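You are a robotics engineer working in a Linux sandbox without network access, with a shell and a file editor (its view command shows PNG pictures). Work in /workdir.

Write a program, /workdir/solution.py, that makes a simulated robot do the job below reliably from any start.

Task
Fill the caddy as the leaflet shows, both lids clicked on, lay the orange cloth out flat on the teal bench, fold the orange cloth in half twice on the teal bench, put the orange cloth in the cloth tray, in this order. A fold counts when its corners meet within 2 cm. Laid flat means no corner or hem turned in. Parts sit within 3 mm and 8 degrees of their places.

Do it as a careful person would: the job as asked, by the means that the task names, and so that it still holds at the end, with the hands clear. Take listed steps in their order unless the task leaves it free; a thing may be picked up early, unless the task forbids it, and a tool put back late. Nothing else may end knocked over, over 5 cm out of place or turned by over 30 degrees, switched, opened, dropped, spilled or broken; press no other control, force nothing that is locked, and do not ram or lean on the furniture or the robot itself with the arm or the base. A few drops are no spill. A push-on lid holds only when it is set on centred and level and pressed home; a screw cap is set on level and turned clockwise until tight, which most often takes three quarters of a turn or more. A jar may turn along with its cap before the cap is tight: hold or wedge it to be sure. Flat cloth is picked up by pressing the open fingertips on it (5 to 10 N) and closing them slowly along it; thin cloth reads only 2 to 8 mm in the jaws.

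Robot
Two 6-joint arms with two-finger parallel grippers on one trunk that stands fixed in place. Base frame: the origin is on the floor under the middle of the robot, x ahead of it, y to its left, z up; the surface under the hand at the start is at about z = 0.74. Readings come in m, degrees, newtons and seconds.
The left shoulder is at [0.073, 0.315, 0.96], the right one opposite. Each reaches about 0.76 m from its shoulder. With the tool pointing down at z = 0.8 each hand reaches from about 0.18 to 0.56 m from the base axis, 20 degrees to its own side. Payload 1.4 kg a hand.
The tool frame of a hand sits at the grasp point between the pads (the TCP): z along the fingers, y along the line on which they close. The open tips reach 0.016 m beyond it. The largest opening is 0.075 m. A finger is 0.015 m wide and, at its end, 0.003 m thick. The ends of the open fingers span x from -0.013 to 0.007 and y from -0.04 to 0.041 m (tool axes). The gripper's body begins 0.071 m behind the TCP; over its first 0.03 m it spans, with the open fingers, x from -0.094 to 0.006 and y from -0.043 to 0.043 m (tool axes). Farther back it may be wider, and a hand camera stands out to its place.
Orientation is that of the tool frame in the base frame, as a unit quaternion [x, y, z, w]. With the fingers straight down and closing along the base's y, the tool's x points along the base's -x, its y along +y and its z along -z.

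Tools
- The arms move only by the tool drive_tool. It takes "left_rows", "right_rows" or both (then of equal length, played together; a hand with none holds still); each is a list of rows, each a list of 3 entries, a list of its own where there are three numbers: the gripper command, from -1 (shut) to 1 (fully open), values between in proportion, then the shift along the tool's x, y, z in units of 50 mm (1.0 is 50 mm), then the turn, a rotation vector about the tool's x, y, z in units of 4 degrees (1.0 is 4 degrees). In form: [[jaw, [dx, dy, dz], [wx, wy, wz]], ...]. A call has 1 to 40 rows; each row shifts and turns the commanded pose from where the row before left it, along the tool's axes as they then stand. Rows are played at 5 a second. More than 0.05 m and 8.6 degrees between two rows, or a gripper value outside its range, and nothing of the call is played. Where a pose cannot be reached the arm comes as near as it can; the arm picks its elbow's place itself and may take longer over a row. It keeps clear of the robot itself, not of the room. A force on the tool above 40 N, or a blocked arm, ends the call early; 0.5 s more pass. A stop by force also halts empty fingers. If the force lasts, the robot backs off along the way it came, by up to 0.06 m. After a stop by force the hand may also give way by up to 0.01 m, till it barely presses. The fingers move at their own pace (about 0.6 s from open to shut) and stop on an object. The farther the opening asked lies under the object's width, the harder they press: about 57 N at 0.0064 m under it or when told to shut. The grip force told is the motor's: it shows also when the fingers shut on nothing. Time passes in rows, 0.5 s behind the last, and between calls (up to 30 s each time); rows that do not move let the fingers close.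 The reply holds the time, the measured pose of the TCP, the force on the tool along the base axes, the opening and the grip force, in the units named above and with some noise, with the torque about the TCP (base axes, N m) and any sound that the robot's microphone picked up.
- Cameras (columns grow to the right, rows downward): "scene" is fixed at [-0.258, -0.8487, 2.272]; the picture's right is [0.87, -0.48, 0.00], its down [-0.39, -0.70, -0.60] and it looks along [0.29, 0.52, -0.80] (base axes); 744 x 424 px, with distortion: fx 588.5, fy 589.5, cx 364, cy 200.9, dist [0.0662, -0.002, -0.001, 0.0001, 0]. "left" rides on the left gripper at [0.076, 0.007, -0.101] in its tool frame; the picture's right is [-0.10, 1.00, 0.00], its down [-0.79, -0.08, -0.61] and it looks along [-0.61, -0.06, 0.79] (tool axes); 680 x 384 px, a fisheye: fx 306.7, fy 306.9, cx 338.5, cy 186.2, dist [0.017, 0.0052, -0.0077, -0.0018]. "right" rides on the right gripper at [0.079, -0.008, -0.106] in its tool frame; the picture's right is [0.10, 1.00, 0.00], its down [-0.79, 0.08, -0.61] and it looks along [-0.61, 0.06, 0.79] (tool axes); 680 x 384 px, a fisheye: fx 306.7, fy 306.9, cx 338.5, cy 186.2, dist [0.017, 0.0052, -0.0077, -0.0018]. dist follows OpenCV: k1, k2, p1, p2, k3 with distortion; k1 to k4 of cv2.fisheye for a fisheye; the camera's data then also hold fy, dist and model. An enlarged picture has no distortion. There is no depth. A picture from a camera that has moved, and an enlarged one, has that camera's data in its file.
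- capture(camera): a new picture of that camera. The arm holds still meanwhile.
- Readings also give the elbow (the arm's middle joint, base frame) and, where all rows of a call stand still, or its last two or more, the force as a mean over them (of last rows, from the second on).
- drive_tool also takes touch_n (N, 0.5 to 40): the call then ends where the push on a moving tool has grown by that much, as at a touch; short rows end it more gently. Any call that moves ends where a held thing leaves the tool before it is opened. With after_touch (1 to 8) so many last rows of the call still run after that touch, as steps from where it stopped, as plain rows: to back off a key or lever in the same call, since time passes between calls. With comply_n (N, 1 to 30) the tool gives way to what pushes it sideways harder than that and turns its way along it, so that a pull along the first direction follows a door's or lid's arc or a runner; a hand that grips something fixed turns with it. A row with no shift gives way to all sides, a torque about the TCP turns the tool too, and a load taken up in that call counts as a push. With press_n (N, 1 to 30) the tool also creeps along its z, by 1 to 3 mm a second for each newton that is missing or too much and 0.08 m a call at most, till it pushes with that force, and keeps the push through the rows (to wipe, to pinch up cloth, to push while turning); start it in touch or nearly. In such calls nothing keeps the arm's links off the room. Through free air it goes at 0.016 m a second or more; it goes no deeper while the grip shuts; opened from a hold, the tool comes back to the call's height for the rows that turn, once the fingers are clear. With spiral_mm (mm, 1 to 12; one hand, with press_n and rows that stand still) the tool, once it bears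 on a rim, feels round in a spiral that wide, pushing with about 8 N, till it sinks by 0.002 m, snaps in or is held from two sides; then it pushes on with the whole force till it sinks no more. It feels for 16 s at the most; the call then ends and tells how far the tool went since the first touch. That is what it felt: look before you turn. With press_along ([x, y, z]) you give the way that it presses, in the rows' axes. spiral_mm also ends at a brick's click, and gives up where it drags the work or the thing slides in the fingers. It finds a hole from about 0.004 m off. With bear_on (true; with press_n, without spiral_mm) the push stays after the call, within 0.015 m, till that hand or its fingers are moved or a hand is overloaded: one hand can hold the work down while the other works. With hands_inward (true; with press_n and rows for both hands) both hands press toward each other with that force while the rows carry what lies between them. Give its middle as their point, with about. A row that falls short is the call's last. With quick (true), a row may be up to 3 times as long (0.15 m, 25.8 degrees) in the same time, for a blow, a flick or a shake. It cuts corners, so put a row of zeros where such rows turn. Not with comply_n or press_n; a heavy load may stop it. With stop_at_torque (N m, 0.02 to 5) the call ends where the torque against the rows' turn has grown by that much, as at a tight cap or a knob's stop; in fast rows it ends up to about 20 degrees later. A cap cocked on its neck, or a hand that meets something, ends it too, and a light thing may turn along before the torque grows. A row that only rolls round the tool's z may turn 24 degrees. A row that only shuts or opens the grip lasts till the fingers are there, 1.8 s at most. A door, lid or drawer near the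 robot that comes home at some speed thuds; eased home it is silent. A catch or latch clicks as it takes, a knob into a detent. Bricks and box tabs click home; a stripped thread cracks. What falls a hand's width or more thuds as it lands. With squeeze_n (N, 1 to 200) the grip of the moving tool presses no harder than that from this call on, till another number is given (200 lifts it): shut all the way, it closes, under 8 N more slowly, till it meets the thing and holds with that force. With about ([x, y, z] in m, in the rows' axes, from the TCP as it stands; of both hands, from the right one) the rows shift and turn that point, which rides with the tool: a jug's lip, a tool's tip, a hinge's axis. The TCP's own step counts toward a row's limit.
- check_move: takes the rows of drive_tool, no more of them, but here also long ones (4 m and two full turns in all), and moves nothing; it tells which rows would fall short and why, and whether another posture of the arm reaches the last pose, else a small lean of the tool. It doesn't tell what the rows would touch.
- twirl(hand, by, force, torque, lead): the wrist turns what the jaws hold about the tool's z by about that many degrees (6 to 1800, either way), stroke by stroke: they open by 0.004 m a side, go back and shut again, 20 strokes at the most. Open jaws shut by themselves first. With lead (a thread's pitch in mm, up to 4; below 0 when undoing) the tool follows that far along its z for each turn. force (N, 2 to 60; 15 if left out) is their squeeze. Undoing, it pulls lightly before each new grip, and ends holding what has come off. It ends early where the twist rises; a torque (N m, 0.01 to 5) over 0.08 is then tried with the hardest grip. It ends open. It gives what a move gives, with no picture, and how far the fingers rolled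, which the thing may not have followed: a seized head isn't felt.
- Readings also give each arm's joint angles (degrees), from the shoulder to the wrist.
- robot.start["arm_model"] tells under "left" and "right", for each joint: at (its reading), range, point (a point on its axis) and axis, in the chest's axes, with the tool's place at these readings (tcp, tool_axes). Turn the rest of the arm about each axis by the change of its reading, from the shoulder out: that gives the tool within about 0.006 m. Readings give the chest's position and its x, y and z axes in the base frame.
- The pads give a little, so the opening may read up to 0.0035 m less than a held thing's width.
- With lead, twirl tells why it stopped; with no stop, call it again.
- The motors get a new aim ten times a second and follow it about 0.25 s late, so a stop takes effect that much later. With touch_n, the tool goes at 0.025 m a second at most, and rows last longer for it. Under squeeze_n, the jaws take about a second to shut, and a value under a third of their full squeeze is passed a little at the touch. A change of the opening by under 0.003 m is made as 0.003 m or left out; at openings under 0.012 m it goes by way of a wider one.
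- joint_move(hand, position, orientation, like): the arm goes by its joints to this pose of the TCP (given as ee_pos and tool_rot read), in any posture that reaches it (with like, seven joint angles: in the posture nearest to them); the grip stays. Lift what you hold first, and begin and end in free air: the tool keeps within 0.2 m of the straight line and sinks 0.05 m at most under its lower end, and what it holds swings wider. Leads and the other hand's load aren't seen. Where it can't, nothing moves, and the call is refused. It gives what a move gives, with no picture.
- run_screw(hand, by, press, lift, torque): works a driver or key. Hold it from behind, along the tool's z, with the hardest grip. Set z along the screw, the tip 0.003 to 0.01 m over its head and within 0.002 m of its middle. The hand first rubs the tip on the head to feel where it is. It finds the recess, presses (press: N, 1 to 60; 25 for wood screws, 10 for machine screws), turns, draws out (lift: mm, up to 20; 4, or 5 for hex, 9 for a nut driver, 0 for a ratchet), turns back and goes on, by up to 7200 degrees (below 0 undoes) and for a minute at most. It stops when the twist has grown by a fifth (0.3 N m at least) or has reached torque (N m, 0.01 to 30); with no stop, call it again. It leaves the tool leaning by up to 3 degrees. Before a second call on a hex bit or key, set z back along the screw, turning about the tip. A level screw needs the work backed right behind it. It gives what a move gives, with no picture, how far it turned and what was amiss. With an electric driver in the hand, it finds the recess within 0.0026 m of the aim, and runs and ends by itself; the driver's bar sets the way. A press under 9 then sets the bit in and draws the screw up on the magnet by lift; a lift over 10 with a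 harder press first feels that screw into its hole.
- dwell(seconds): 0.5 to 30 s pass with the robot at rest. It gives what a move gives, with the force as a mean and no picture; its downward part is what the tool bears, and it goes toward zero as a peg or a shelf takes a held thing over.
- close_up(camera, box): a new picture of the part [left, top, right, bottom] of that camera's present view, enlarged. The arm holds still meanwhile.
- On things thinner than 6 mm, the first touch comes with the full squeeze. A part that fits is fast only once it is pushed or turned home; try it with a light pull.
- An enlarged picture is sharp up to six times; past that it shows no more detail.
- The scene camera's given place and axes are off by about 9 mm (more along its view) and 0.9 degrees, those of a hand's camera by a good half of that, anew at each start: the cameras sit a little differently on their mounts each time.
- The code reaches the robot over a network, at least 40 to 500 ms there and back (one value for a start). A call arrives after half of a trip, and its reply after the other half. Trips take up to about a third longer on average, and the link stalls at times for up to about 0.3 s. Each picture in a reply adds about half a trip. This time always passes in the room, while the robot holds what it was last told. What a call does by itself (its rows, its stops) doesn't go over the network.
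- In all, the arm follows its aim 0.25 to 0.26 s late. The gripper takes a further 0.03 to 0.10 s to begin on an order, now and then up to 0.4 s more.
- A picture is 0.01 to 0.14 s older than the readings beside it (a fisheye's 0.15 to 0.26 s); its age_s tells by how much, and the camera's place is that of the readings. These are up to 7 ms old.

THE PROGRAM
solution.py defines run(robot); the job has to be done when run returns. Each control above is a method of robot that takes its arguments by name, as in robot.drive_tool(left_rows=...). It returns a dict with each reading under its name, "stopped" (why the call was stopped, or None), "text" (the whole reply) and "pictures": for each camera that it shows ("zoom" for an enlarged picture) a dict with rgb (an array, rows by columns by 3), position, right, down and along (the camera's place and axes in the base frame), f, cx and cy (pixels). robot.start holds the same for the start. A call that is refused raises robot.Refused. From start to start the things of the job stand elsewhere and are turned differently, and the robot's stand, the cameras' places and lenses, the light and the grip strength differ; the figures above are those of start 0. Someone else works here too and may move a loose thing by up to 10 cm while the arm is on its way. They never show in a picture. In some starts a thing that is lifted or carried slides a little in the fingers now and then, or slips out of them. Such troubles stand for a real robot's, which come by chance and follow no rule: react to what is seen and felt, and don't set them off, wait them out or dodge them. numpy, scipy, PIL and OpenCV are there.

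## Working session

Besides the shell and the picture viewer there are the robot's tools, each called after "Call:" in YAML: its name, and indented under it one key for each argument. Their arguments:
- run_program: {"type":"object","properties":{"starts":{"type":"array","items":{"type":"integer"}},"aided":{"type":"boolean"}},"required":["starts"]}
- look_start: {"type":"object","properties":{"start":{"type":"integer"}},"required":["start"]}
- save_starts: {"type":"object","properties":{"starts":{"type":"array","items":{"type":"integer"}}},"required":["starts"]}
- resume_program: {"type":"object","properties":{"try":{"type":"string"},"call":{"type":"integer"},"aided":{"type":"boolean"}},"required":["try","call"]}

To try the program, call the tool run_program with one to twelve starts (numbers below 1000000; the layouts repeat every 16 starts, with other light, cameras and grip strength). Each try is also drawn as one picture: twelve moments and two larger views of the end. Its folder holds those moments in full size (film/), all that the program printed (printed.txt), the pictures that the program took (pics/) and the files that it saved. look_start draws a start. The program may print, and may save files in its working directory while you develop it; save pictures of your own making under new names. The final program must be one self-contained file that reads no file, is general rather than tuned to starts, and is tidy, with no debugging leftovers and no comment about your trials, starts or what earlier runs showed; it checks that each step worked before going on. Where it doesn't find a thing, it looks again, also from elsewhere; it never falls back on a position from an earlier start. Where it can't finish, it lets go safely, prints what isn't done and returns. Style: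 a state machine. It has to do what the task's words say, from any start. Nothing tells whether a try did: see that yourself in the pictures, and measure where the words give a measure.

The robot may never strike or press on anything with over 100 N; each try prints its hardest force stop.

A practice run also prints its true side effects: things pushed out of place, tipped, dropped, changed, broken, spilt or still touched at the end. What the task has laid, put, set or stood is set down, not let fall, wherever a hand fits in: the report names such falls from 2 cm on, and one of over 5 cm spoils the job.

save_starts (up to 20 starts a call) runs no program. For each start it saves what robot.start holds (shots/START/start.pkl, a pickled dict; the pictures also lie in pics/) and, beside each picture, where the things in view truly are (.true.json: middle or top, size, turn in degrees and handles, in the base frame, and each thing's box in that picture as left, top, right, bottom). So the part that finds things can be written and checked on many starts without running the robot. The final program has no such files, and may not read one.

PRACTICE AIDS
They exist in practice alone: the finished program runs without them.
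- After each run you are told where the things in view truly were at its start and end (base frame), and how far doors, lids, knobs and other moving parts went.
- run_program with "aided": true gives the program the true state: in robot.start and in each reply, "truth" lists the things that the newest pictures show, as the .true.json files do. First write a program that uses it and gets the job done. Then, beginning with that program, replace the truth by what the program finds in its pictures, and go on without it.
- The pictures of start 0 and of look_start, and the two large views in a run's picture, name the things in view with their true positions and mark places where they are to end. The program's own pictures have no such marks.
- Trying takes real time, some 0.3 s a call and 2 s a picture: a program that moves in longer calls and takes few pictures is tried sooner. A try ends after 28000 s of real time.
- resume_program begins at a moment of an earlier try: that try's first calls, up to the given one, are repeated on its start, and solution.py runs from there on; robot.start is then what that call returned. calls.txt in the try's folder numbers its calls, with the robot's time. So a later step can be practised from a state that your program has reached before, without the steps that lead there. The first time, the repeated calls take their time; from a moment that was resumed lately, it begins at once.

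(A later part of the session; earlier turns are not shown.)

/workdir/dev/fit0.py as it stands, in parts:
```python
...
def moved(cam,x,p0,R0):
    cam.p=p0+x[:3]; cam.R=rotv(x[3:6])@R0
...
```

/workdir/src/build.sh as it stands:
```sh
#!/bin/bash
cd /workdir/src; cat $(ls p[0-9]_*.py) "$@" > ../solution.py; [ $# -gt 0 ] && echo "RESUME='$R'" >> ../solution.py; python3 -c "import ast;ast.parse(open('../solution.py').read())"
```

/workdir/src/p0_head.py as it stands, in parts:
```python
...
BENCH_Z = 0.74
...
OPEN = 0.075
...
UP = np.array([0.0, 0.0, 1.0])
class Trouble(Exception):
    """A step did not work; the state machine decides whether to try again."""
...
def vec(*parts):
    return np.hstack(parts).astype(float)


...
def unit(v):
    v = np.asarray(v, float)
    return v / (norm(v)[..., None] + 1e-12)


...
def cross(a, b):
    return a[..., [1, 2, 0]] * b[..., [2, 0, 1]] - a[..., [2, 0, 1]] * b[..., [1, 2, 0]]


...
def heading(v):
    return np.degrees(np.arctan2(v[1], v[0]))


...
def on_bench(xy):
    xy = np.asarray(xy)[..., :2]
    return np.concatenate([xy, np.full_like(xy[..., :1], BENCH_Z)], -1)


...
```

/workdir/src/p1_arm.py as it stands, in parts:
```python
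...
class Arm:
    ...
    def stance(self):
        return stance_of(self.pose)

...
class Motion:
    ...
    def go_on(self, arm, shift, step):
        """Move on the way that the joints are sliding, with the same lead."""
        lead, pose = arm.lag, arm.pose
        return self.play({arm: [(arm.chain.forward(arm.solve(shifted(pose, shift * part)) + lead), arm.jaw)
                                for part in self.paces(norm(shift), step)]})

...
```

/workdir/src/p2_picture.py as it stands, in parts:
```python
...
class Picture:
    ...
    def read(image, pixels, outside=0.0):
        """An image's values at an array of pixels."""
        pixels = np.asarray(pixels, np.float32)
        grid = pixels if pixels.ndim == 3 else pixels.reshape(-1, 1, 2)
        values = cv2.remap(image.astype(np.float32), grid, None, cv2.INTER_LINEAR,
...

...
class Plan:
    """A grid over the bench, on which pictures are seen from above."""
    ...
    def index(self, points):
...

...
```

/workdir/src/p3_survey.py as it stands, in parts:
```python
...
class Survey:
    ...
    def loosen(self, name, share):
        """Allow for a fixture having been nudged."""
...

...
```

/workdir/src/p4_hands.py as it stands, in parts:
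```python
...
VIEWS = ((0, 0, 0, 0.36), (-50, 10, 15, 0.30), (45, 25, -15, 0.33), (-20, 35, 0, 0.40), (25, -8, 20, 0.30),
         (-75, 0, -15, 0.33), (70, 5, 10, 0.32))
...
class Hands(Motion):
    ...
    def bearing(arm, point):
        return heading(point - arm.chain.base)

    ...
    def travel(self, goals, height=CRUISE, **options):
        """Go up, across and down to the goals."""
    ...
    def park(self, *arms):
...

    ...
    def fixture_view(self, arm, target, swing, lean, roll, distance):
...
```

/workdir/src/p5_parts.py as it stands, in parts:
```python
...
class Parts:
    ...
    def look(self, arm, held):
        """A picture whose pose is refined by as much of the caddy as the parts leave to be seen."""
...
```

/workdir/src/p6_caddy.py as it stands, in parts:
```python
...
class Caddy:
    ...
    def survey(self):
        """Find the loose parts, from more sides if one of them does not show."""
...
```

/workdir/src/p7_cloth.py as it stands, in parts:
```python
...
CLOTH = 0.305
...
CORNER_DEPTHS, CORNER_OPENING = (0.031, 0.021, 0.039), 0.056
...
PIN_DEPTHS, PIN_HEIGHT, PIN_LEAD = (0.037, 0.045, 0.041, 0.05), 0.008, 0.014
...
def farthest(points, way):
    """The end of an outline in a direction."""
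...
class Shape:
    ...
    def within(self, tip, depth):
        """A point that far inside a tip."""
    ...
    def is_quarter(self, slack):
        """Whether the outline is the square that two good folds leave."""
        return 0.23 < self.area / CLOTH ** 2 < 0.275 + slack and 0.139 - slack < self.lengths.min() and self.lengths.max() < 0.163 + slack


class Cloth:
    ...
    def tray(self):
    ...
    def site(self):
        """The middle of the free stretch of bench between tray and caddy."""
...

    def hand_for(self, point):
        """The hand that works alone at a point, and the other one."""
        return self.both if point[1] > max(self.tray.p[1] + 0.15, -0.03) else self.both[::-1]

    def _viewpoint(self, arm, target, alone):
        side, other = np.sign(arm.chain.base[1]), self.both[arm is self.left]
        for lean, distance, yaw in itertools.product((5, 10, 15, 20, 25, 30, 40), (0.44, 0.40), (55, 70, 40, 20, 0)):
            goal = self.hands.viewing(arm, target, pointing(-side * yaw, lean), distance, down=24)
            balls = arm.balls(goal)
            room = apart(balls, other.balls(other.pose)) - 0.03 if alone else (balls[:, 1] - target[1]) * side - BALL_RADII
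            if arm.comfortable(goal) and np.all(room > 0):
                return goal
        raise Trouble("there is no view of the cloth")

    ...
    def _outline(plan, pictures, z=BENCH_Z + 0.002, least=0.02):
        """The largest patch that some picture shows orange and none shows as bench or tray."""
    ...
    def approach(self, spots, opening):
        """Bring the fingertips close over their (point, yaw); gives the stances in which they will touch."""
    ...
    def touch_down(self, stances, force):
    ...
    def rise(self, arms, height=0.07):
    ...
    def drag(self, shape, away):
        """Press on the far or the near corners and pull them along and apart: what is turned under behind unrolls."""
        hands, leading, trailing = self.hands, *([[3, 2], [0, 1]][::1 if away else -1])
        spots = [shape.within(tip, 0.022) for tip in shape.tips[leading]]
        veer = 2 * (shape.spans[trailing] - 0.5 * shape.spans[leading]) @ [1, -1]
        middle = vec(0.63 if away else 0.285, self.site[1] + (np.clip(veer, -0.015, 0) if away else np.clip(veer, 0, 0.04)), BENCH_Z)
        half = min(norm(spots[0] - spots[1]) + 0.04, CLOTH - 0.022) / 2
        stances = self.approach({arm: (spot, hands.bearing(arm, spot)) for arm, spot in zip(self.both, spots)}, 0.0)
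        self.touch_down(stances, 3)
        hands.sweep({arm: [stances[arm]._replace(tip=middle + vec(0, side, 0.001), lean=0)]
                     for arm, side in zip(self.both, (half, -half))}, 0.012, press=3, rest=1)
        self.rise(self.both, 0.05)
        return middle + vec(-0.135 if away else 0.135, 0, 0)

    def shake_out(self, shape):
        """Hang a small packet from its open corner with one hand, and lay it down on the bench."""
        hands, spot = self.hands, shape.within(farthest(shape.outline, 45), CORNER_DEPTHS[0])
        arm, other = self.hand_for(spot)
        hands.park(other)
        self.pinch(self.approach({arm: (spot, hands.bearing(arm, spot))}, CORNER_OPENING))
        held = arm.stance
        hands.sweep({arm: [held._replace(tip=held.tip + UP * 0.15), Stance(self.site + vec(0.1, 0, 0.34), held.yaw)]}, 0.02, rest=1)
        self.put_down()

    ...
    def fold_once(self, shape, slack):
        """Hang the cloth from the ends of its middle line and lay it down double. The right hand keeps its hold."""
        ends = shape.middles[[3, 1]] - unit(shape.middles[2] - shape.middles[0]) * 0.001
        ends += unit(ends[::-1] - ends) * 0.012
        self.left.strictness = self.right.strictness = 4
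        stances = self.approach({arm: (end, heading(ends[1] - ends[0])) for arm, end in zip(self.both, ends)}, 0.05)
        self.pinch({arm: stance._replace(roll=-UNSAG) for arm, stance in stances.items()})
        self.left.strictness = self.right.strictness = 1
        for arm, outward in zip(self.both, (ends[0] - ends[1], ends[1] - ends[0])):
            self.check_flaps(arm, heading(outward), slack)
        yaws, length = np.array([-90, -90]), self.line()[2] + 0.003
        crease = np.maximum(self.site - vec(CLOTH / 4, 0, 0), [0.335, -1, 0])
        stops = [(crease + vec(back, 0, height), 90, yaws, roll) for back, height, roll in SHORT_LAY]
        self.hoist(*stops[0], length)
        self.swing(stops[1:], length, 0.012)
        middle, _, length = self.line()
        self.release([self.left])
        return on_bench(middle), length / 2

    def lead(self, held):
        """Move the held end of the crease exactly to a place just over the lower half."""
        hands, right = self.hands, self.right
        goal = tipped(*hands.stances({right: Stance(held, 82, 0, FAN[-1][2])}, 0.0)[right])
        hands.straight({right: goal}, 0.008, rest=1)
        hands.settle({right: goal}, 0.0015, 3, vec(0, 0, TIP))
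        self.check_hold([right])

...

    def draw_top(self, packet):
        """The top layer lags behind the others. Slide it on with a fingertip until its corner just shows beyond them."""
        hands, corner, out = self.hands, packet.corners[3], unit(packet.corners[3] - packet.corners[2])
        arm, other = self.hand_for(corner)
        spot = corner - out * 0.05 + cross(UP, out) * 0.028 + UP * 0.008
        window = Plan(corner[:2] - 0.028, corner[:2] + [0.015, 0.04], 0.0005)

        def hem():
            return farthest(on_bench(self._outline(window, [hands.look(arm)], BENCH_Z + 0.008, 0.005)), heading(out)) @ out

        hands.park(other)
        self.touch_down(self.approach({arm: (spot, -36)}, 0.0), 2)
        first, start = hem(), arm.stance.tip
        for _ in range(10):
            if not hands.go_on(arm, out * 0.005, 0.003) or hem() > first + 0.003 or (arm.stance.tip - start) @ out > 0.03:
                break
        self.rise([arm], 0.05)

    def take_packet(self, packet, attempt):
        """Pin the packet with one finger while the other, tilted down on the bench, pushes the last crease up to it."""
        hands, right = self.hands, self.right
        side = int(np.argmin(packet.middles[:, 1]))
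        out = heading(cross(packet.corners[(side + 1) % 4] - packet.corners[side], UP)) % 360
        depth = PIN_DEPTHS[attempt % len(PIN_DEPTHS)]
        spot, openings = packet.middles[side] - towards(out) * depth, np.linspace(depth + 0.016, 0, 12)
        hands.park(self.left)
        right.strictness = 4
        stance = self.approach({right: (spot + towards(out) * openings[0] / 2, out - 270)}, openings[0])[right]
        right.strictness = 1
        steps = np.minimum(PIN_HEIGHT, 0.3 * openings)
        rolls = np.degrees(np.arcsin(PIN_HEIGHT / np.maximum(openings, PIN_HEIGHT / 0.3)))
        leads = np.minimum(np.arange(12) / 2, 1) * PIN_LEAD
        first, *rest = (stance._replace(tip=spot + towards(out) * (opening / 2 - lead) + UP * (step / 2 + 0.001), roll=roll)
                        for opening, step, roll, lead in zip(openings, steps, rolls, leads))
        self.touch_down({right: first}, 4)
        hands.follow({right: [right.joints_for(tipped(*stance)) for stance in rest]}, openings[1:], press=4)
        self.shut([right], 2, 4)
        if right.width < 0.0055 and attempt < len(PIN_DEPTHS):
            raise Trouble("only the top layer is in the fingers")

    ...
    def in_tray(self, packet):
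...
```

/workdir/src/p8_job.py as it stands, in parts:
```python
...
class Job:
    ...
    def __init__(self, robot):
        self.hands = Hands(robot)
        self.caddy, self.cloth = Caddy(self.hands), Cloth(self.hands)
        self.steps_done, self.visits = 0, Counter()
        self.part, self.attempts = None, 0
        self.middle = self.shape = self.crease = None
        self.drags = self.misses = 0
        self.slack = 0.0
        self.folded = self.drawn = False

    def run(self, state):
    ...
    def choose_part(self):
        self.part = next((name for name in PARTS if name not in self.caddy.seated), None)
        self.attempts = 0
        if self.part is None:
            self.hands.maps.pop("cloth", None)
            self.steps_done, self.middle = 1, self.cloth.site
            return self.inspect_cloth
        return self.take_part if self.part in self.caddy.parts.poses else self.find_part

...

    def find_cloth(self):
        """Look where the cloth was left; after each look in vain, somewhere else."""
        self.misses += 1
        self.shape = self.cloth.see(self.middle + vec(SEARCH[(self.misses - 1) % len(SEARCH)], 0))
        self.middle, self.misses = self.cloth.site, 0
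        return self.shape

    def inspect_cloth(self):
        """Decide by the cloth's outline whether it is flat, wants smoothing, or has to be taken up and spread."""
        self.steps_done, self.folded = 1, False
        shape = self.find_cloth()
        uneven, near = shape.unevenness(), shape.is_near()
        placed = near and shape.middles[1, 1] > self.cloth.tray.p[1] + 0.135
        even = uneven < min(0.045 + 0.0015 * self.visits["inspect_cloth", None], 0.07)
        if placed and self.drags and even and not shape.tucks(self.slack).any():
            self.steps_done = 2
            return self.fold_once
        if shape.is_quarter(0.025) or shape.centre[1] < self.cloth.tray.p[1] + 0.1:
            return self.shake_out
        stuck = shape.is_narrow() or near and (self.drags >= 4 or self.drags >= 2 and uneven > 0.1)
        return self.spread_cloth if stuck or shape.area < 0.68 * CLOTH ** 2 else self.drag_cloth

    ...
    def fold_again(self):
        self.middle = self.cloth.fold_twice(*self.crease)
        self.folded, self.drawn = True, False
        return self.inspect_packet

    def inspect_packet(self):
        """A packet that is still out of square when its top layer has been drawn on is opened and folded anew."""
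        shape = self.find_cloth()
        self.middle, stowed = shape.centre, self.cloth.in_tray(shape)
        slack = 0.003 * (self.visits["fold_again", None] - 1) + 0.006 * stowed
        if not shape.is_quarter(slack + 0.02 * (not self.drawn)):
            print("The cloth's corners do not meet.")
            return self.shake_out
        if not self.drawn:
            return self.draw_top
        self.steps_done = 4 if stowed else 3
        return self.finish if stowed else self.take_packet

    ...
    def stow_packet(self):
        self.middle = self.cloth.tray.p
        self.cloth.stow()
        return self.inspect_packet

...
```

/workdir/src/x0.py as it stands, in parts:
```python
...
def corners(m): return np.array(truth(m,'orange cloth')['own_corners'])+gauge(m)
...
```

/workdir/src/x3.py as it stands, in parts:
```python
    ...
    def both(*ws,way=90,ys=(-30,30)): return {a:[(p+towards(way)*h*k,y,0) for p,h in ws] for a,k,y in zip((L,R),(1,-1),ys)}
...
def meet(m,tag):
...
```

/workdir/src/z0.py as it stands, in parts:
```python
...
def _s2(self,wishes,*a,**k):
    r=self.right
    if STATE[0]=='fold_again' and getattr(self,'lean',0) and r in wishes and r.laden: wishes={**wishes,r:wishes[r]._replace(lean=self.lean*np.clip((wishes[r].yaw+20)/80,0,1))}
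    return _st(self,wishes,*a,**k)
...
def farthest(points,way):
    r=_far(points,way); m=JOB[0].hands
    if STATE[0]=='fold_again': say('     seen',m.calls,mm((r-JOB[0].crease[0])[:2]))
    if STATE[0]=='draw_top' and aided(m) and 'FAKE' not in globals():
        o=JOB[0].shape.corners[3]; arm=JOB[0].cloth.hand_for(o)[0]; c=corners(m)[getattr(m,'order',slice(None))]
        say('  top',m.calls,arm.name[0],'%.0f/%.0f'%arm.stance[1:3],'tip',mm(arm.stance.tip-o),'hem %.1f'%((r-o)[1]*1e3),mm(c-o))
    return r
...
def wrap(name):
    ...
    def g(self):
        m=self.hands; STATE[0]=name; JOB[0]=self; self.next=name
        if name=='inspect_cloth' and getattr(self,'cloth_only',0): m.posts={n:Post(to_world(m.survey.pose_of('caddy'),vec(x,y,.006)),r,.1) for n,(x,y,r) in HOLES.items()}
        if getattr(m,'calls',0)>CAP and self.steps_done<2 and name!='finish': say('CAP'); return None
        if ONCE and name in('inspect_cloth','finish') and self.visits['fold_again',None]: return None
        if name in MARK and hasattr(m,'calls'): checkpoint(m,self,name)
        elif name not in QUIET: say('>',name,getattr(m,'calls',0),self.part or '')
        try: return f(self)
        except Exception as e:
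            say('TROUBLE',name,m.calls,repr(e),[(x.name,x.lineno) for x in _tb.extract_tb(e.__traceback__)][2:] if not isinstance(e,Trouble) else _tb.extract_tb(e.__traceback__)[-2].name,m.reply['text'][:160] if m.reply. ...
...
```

View /workdir/v/a.png

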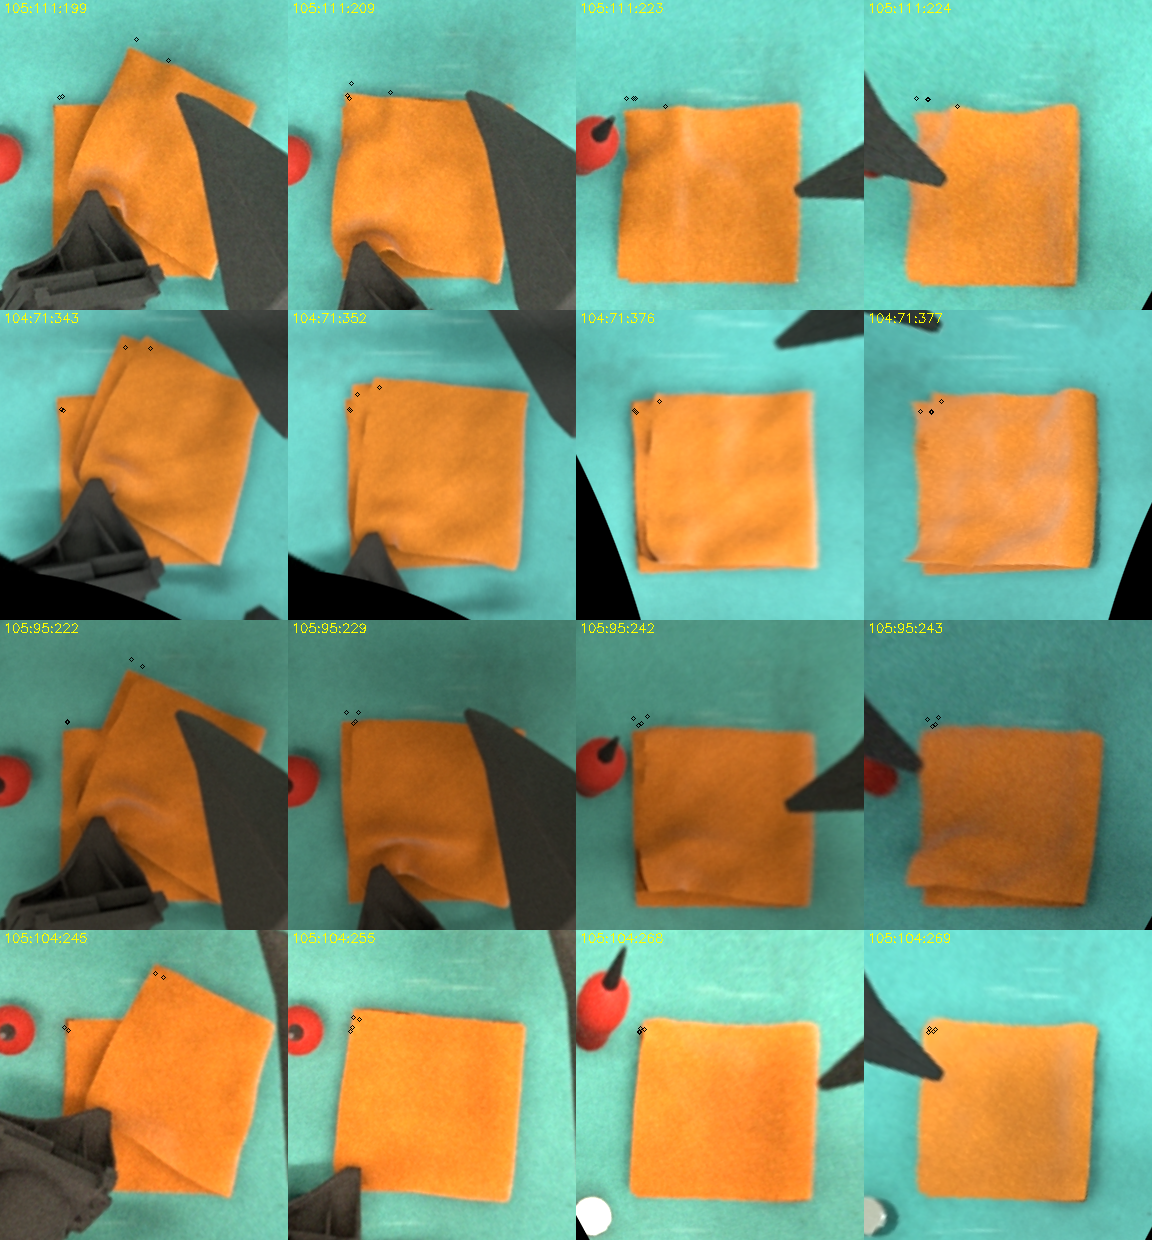

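```bash
cd /workdir/src; python3 - <<'E'
s=open('p7_cloth.py').read()
def rep(a,b):
    global s
    assert s.count(a)>=1,a
    s=s.replace(a,b)
def cut(a,b,new=''):
    global s
    i=s.index(a); j=s.index(b,i); s=s[:i]+new+s[j:]
rep('''        veer = 2 *''','''        spots[1] += (spots[0] - spots[1]) * np.interp(self.tray.p[1] + 0.135, [spots[1][1], spots[0][1]], [0, 1])
        veer = 2 *''')
rep('''        """Hang a small packet from its open corner with one hand, and lay it down on the bench."""
        hands, spot = self.hands, shape.within(farthest(shape.outline, 45), CORNER_DEPTHS[0])''','''        """Hang a packet from its top corner with one hand, and lay it down on the bench."""
        hands, spot = self.hands, shape.within(farthest(shape.outline, 45), 0.05)''')
rep("hands.bearing(arm, spot))}, CORNER_OPENING))","hands.bearing(arm, spot))}, 0.04))")
rep("crease = np.maximum(self.site - vec(CLOTH / 4, 0, 0), [0.335, -1, 0])","crease = vec(0.335, self.site[1:])")
cut('    def draw_top','    def take_packet','''    def draw_top(self, packet):
        """The top layer lags behind the others. Slide it on with a fingertip until its corner just shows beyond them."""
        hands, left, corner = self.hands, self.left, packet.corners[3]
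        out = unit(corner - packet.corners[2])
        window = Plan(corner[:2] - 0.028, corner[:2] + [0.015, 0.04], 0.0005)
        hands.park(self.right)
        self.touch_down(self.approach({left: (corner - out * 0.05 + cross(UP, out) * 0.028 + UP * 0.008, -36)}, 0.0), 2)
        start, hems = left.stance.tip, []
        for stroke in range(15):
            if not hands.go_on(left, out * (0.004 if stroke else 0.012), 0.003):
                break
            slid = (left.stance.tip - start) @ out
            if slid > 0.0045:
                outline = self._outline(window, [hands.look(left)], BENCH_Z + 0.008, 0.005)
                hems.append(farthest(on_bench(outline), heading(out)) @ out)
                if hems[-1] > hems[0] + 0.0025 or slid > 0.036:
                    break
        self.rise([left], 0.05)

    def find_tray(self):
        """Look at the tray again, in case it has been moved."""
        hands = self.hands
        goal = hands.fixture_view(self.right, self.tray.p, *VIEWS[0])
        if goal is not None:
            hands.travel({self.right: goal}, 0.9, jaws=OPEN, rest=1)
            hands.survey.loosen("tray", 0.2)
            hands.look(self.right, fixtures=["tray"], search=True)

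''')
cut('    def hand_for','    def _viewpoint')
rep("        arm, other = self.hand_for(spot)\n","        arm, other = self.both if spot[1] > max(self.tray.p[1] + 0.15, -0.03) else self.both[::-1]\n")
rep('''        if right.width < 0.0055 and attempt < len(PIN_DEPTHS):
            raise Trouble("only the top layer is in the fingers")''','''        if right.width < 0.0075 - 0.0015 * attempt:
            raise Trouble("not all layers are in the fingers")''')
rep('''        hands.park(self.left)
        right.strictness = 4
''','''        right.strictness = 4
''')
rep('''        hands, right = self.hands, self.right
        side = int(np.argmin(packet''','''        hands, right = self.hands, self.right
        hands.park(self.left)
        self.find_tray()
        side = int(np.argmin(packet''')
open('p7_cloth.py','w').write(s)

s=open('p8_job.py').read()
rep("        if shape.is_quarter(0.025) or shape.centre[1] < self.cloth.tray.p[1] + 0.1:","        if shape.centre[1] < self.cloth.tray.p[1] + 0.1:")
rep('''            self.steps_done, self.middle = 1, self.cloth.site
            return self.inspect_cloth
''','''            self.steps_done, self.middle = 1, self.cloth.site
            return self.find_tray
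''')
rep('''    def find_cloth(self):''','''    def find_tray(self):
        self.cloth.find_tray()
        return self.inspect_cloth

    def find_cloth(self):''')
cut('    def inspect_packet','    def draw_top','''    def inspect_packet(self):
        """A packet that is out of square is opened and folded anew. Its crease is bunched once it has been gripped."""
        shape = self.find_cloth()
        self.middle, stowed = shape.centre, self.cloth.in_tray(shape)
        slack = 0.006 + 0.003 * self.visits["fold_again", None] + 0.012 * (not self.drawn) + 0.015 * self.gripped
        if not shape.is_quarter(slack):
            print("The cloth's corners do not meet.")
            return self.shake_out
        self.steps_done = 4 if stowed else 3
        return self.finish if stowed else self.take_packet if self.drawn else self.draw_top

''')
rep('''        self.drawn = False
        self.cloth.take_packet''','''        self.drawn, self.gripped = False, True
        self.cloth.take_packet''')
rep('''        self.middle = self.cloth.tray.p
''','''        self.middle, self.drawn = self.cloth.tray.p, True
''')
rep("self.folded, self.drawn = True, False","self.folded, self.drawn, self.gripped = True, False, False")
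rep("self.folded = self.drawn = False","self.folded = self.drawn = self.gripped = False")
open('p8_job.py','w').write(s)
s=open('p7_cloth.py').read()
rep("return 0.23 < self.area / CLOTH ** 2 < 0.275 + slack and 0.139 - slack","return 0.24 - 1.5 * slack < self.area / CLOTH ** 2 < 0.275 + slack and 0.142 - slack")
open('p7_cloth.py','w').write(s)
s=open('z0.py').read()
rep("arm=JOB[0].cloth.hand_for(o)[0]","arm=m.left")
rep("self.lean*np.clip((wishes[r].yaw+20)/80,0,1)","np.interp(wishes[r].yaw,[-20,61,82],[0,35,22])")
rep("CAP=260","CAP=280")
rep("if name=='inspect_cloth' and getattr","if name=='find_tray' and getattr")
open('z0.py','w').write(s)
E
grep -n "loosen" p*.py; R= ./build.sh dbg.py x0.py z0.py; cd ../dev;  for xy in .54,0 .54,.2 .44,.1; do S='[(.09,.11,10),(.152,.152),(.152,.152),(.152,.152)]+[(.076,.076)]*20' XY=$xy G="TROU|EXC|calls|done|drop|shut|check|far" W=110 bash dry.sh 0 | tr '|' '\n' | cut -c1-110 | head -20; done
```

```text
p3_survey.py:62:    def loosen(self, name, share):
p7_cloth.py:352:            hands.survey.loosen("tray", 0.2)
== 0
The job is done. 
 calls 346 t 551 
 checkpoint 30 choose_part t=66 
 checkpoint 38 spread_cloth t=6 
   drop 52 l -62/-0/-0 w2.0 [293, 37, 765] r 16/0/0 w2.0 [293, -226, 765] 
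 checkpoint 61 drag_cloth t=58 
 checkpoint 75 drag_cloth t=82 
 checkpoint 89 fold_once t=103 
   drop 98 l -90/-0/-0 w2.0 [335, 50, 752] 
 checkpoint 100 fold_again t=135 
   far 106 held [65, 122, 24] 62/0/-35 cam [167, 206, 426] 
   far 108 held [30, 142, 24] 82/0/-35 cam [167, 206, 426] 
   far 110 held [14, 152, 24] 82/0/-35 cam [167, 206, 426] 
   drop 111 r 82/0/-35 w2.0 [337, 53, 764] 
 checkpoint 122 draw_top t=194 
 checkpoint 152 take_packet t=227 
   shut w2.0 -0/-0/16 
 TROUBLE take_packet 163 Trouble('not all layers are in the fingers') take_packet  
 checkpoint 173 draw_top t=264 
== 0
The job is done. 
 calls 358 t 571 
 checkpoint 30 choose_part t=66 
 checkpoint 38 spread_cloth t=7 
   drop 53 l -62/-0/-0 w2.0 [293, 236, 765] r 16/-0/-0 w2.0 [293, -26, 765] 
 checkpoint 62 drag_cloth t=60 
 checkpoint 76 drag_cloth t=88 
 checkpoint 90 fold_once t=109 
   drop 99 l -90/-0/-0 w2.0 [335, 250, 752] 
 checkpoint 101 fold_again t=142 
   far 108 held [65, 121, 24] 68/32/-35 cam [135, 132, 376] 
   far 110 held [30, 141, 24] 88/24/-35 cam [135, 132, 376] 
   far 112 held [13, 152, 24] 88/24/-35 cam [135, 132, 376] 
   drop 113 r 88/24/-35 w2.0 [336, 253, 764] 
 checkpoint 124 draw_top t=204 
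 checkpoint 156 take_packet t=237 
   shut w2.0 -1/18/14 
 TROUBLE take_packet 167 Trouble('not all layers are in the fingers') take_packet  
 checkpoint 177 draw_top t=276 
== 0
The job is done. 
 calls 348 t 564 
 checkpoint 30 choose_part t=66 
 checkpoint 38 spread_cloth t=7 
   drop 52 l -68/0/0 w2.0 [253, 137, 765] r 22/-8/0 w2.0 [255, -125, 765] 
 checkpoint 61 drag_cloth t=57 
 checkpoint 76 drag_cloth t=91 
 checkpoint 90 fold_once t=111 
   drop 99 l -90/-0/-0 w2.0 [335, 149, 752] 
 checkpoint 101 fold_again t=143 
   far 107 held [64, 121, 24] 62/16/-35 cam [139, 139, 376] 
   far 109 held [30, 140, 24] 82/4/-35 cam [139, 139, 376] 
   far 111 held [14, 152, 24] 82/4/-35 cam [139, 139, 376] 
   drop 112 r 82/4/-35 w2.0 [337, 153, 764] 
 checkpoint 123 draw_top t=203 
 checkpoint 153 take_packet t=236 
   shut w2.0 -0/-0/15 
 TROUBLE take_packet 164 Trouble('not all layers are in the fingers') take_packet  
 checkpoint 174 draw_top t=273 
```

```bash
cd /workdir/src; wc -l p*_*.py; cat z0.py; ls /workdir
```

```text
   152 p0_head.py
   381 p1_arm.py
   194 p2_picture.py
   217 p3_survey.py
   228 p4_hands.py
   178 p5_parts.py
   278 p6_caddy.py
   408 p7_cloth.py
   197 p8_job.py
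  2233 total

def nth(first):
    import glob
    return int(_os.environ.get('NTH',0)) if 'FAKE' in globals() else max(int(d.split('/')[-1][:3]) for d in glob.glob('/workdir/runs/[0-9][0-9][0-9]_*'))-first
def aided(m): return bool(getattr(m,'truth',None)) and 'orange cloth' in m.truth
def rect(p,hx,hy,yaw=0):
    q=p+np.array([[1,1,0],[-1,1,0],[-1,-1,0],[1,-1,0.]])*[hx,hy,0]@turn(UP*np.radians(yaw)).T
    return Shape(np.vstack([np.linspace(q[i-1],q[i],100) for i in range(4)])[:,:2])
_see=Cloth.see
def _s(self,target):
    m=self.hands
    if 'FAKE' in globals():
        try: _see(self,target)
        except Trouble as e:
            if 'not found' not in str(e) and 'not clear' not in str(e): raise
        return rect(target,*SCRIPT.pop(0))
    s=_see(self,target); tag='tray' if target[1]<self.tray.p[1]+.1 else STATE[0][8:]; txt=''; c=s.corners
    if aided(m):
        t=truth(m,'orange cloth'); c=corners(m)
        if tag=='cloth' and s.area>.9*CLOTH**2: m.order=[int(np.argmin(norm((c-k)[:,:2]))) for k in s.corners]
        c=c[getattr(m,'order',slice(None))]; d=norm(c[:,None]-c[None]); e=norm((c[:,None]-c[None])[...,:2])
        txt='open %.2f top %d'%(t['lies_open'],t['top_z']*1e3-740)
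        if tag!='cloth': txt+=' MAX %d xy %d %s'%(d.max()*1e3,e.max()*1e3,mm(c-c.mean(0)*[1,1,0]-UP*BENCH_Z))
    log('see',m.calls,tag,s.outline[:,:2],s.tips[:,:2],c)
    say('see',tag,m.calls,'A%.2f U%.3f'%(s.area/CLOTH**2,s.unevenness()),'at',mm(s.centre[:2]),'len',mm(s.lengths),'blunt',mm(norm(s.corners-s.centre)-s.spans),'T'+''.join(str(i) for i in np.flatnonzero(s.tucks())),txt)
    return s
Cloth.see=_s
_pinch=Cloth.pinch
def _p(self,st,*a,**k):
    try: _pinch(self,st,*a,**k)
    finally: say('  pinch',self.hands.calls,*['%s %.0f/%.0f/%.0f w%.1f %s'%(a.name[0],*a.stance[1:],a.width*1e3,mm(a.stance.tip)) for a,s in st.items()])
def peek(self,tag):
    m=self.hands
    if aided(m) and 'FAKE' not in globals() and PEEK:
        r=m.reply; m.picture('right'); m.reply=r; c=corners(m)[getattr(m,'order',slice(None))]; say('  peek',tag,m.calls,mm(m.right.stance.tip),mm(c-on_bench(m.right.stance.tip)))
PEEK=True
_cf=Cloth.check_flaps
def _c(self,arm,*a):
    if 'FAKE' in globals(): return
    try: _cf(self,arm,*a)
    finally:
        m=self.hands
        if aided(m): c=corners(m)[getattr(m,'order',slice(None))]; say('  flaps',arm.name[0],m.calls,'w%.1f'%(arm.width*1e3),mm((c-on_bench(arm.stance.tip))[[0,3] if arm.name=='left' else [1,2]]))
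Cloth.check_flaps=_c
_st=Hands.stances
def _s2(self,wishes,*a,**k):
    r=self.right
    if STATE[0]=='fold_again' and getattr(self,'lean',0) and r in wishes and r.laden: wishes={**wishes,r:wishes[r]._replace(lean=np.interp(wishes[r].yaw,[-20,61,82],[0,35,22]))}
    return _st(self,wishes,*a,**k)
Hands.stances=_s2
_sh=Cloth.shut
def _sh2(self,*a):
    _sh(self,*a)
    if STATE[0]=='take_packet': say('  shut w%.1f %.0f/%.0f/%.0f'%(self.right.width*1e3,*self.right.stance[1:]))
Cloth.shut=_sh2
_rel=Cloth.release
def _r(self,arms,*a,**k):
    say('  drop',self.hands.calls,*['%s %.0f/%.0f/%.0f w%.1f %s'%(a.name[0],*a.stance[1:],a.width*1e3,mm(a.stance.tip)) for a in arms])
    _rel(self,arms,*a,**k)
Cloth.release=_r
def rel(m,P):
    c=corners(m)[getattr(m,'order',slice(None))]-P; return mm(c)
_far=farthest
def farthest(points,way):
    r=_far(points,way); m=JOB[0].hands
    if STATE[0]=='fold_again': say('     seen',m.calls,mm((r-JOB[0].crease[0])[:2]))
    if STATE[0]=='draw_top' and aided(m) and 'FAKE' not in globals():
        o=JOB[0].shape.corners[3]; arm=m.left; c=corners(m)[getattr(m,'order',slice(None))]
        say('  top',m.calls,arm.name[0],'%.0f/%.0f'%arm.stance[1:3],'tip',mm(arm.stance.tip-o),'hem %.1f'%((r-o)[1]*1e3),mm(c-o))
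    return r
_ol=Cloth._outline
def _lo(plan,pictures,*a):
    m=JOB[0].hands
    if STATE[0]=='fold_again':
        P=JOB[0].crease[0]; say('  far',m.calls,'held',mm((m.right.stance.tip-P)),'%.0f/%.0f/%.0f'%m.right.stance[1:],'cam',mm(pictures[0].pose.p-P),rel(m,P) if aided(m) and 'FAKE' not in globals() else '')
    return _ol(plan,pictures,*a)
Cloth._outline=staticmethod(_lo)
if 'FAKE' in globals():
    def _fo(plan,pictures,z=0,least=0):
        if least: return np.array([plan.low]*3)
        if plan is ZONE: return _ol(plan,pictures)
        m=JOB[0].hands; P=JOB[0].crease[0]; h=on_bench(m.right.stance.tip); w=heading(h-P)
        say('  far',m.calls,'held',mm((m.right.stance.tip-P)),'%.0f/%.0f/%.0f'%m.right.stance[1:],'cam',mm(pictures[0].pose.p-P))
        return np.vstack([np.linspace(c,c-d,50) for c in ((h+towards(w)*.01+towards(w-90)*.136)[:2],(P+[.138,.152,0])[:2]) for d in ([.1,0],[0,.1])])
    Cloth._outline=staticmethod(_fo)
    SCRIPT=eval(_os.environ.get('S','[(.09,.11,10),(.12,.13,0),(.14,.08,0),(.12,.13,0),(.15,.12),(.15,.12),(.152,.152),(.076,.076),(.076,.076)]'))
STATE=['']; JOB=[None]
def wrap(name):
    f=getattr(Job,name)
    def g(self):
        m=self.hands; STATE[0]=name; JOB[0]=self; self.next=name
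        if name=='find_tray' and getattr(self,'cloth_only',0): m.posts={n:Post(to_world(m.survey.pose_of('caddy'),vec(x,y,.006)),r,.1) for n,(x,y,r) in HOLES.items()}
        if getattr(m,'calls',0)>CAP and self.steps_done<2 and name!='finish': say('CAP'); return None
        if ONCE and name in('inspect_cloth','finish') and self.visits['fold_again',None]: return None
        if name in MARK and hasattr(m,'calls'): checkpoint(m,self,name)
        elif name not in QUIET: say('>',name,getattr(m,'calls',0),self.part or '')
        try: return f(self)
        except Exception as e:
            say('TROUBLE',name,m.calls,repr(e),[(x.name,x.lineno) for x in _tb.extract_tb(e.__traceback__)][2:] if not isinstance(e,Trouble) else _tb.extract_tb(e.__traceback__)[-2].name,m.reply['text'][:160] if m.reply.get('stopped') else ''); raise
    g.__name__=name; setattr(Job,name,g)
MARK=('choose_part','spread_cloth','drag_cloth','shake_out','fold_once','fold_again','draw_top','take_packet'); QUIET=('inspect_cloth','inspect_packet')
def work(robot):
    for n in [n for n in vars(Job) if n[0]!='_' and n not in('run','find_cloth')]: wrap(n)
    if 'FAKE' in globals() or RESUME:
        if 'FAKE' in globals(): o=begin(robot)
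        elif RESUME=='auto': o=restore('/workdir/runs/%s.pkl'%open('/workdir/next.txt').read().split()[nth(FIRST)])
        else: o=restore('/workdir/runs/%s.pkl'%RESUME)
        if isinstance(o,Job): job=o
        else:
            job=Job(robot); job.hands=o; job.caddy=getattr(o,'job',None) or Caddy(o); job.cloth=Cloth(o); job.next='choose_part'
            if 'FAKE' in globals(): o.maps={}; o.truth={}
    else:
        job=Job(robot); job.hands.truth={t['name']:t for t in robot.start.get('truth',[]) if 'centre' in t}; job.next='calibrate'
    if ONLY=='cloth' and len(job.caddy.seated)<6: job.caddy.seated=list(PARTS); job.cloth_only=True
    if ONLY=='caddy': job.inspect_cloth=job.finish
    tweak(job)
    job.run(getattr(job,job.next))
def tweak(job):
    if ONLY=='cloth' and 'FAKE' not in globals(): job.hands.lean=37*(int(abs(job.hands.robot.start['pictures']['scene']['position'][0])*1e4)%3==0); say('variant lean',job.hands.lean)
ONCE=False
ONLY='cloth'
CAP=280
dev
next.txt
pics
runs
shots
solution.py
src
start0
tab.py
v
```

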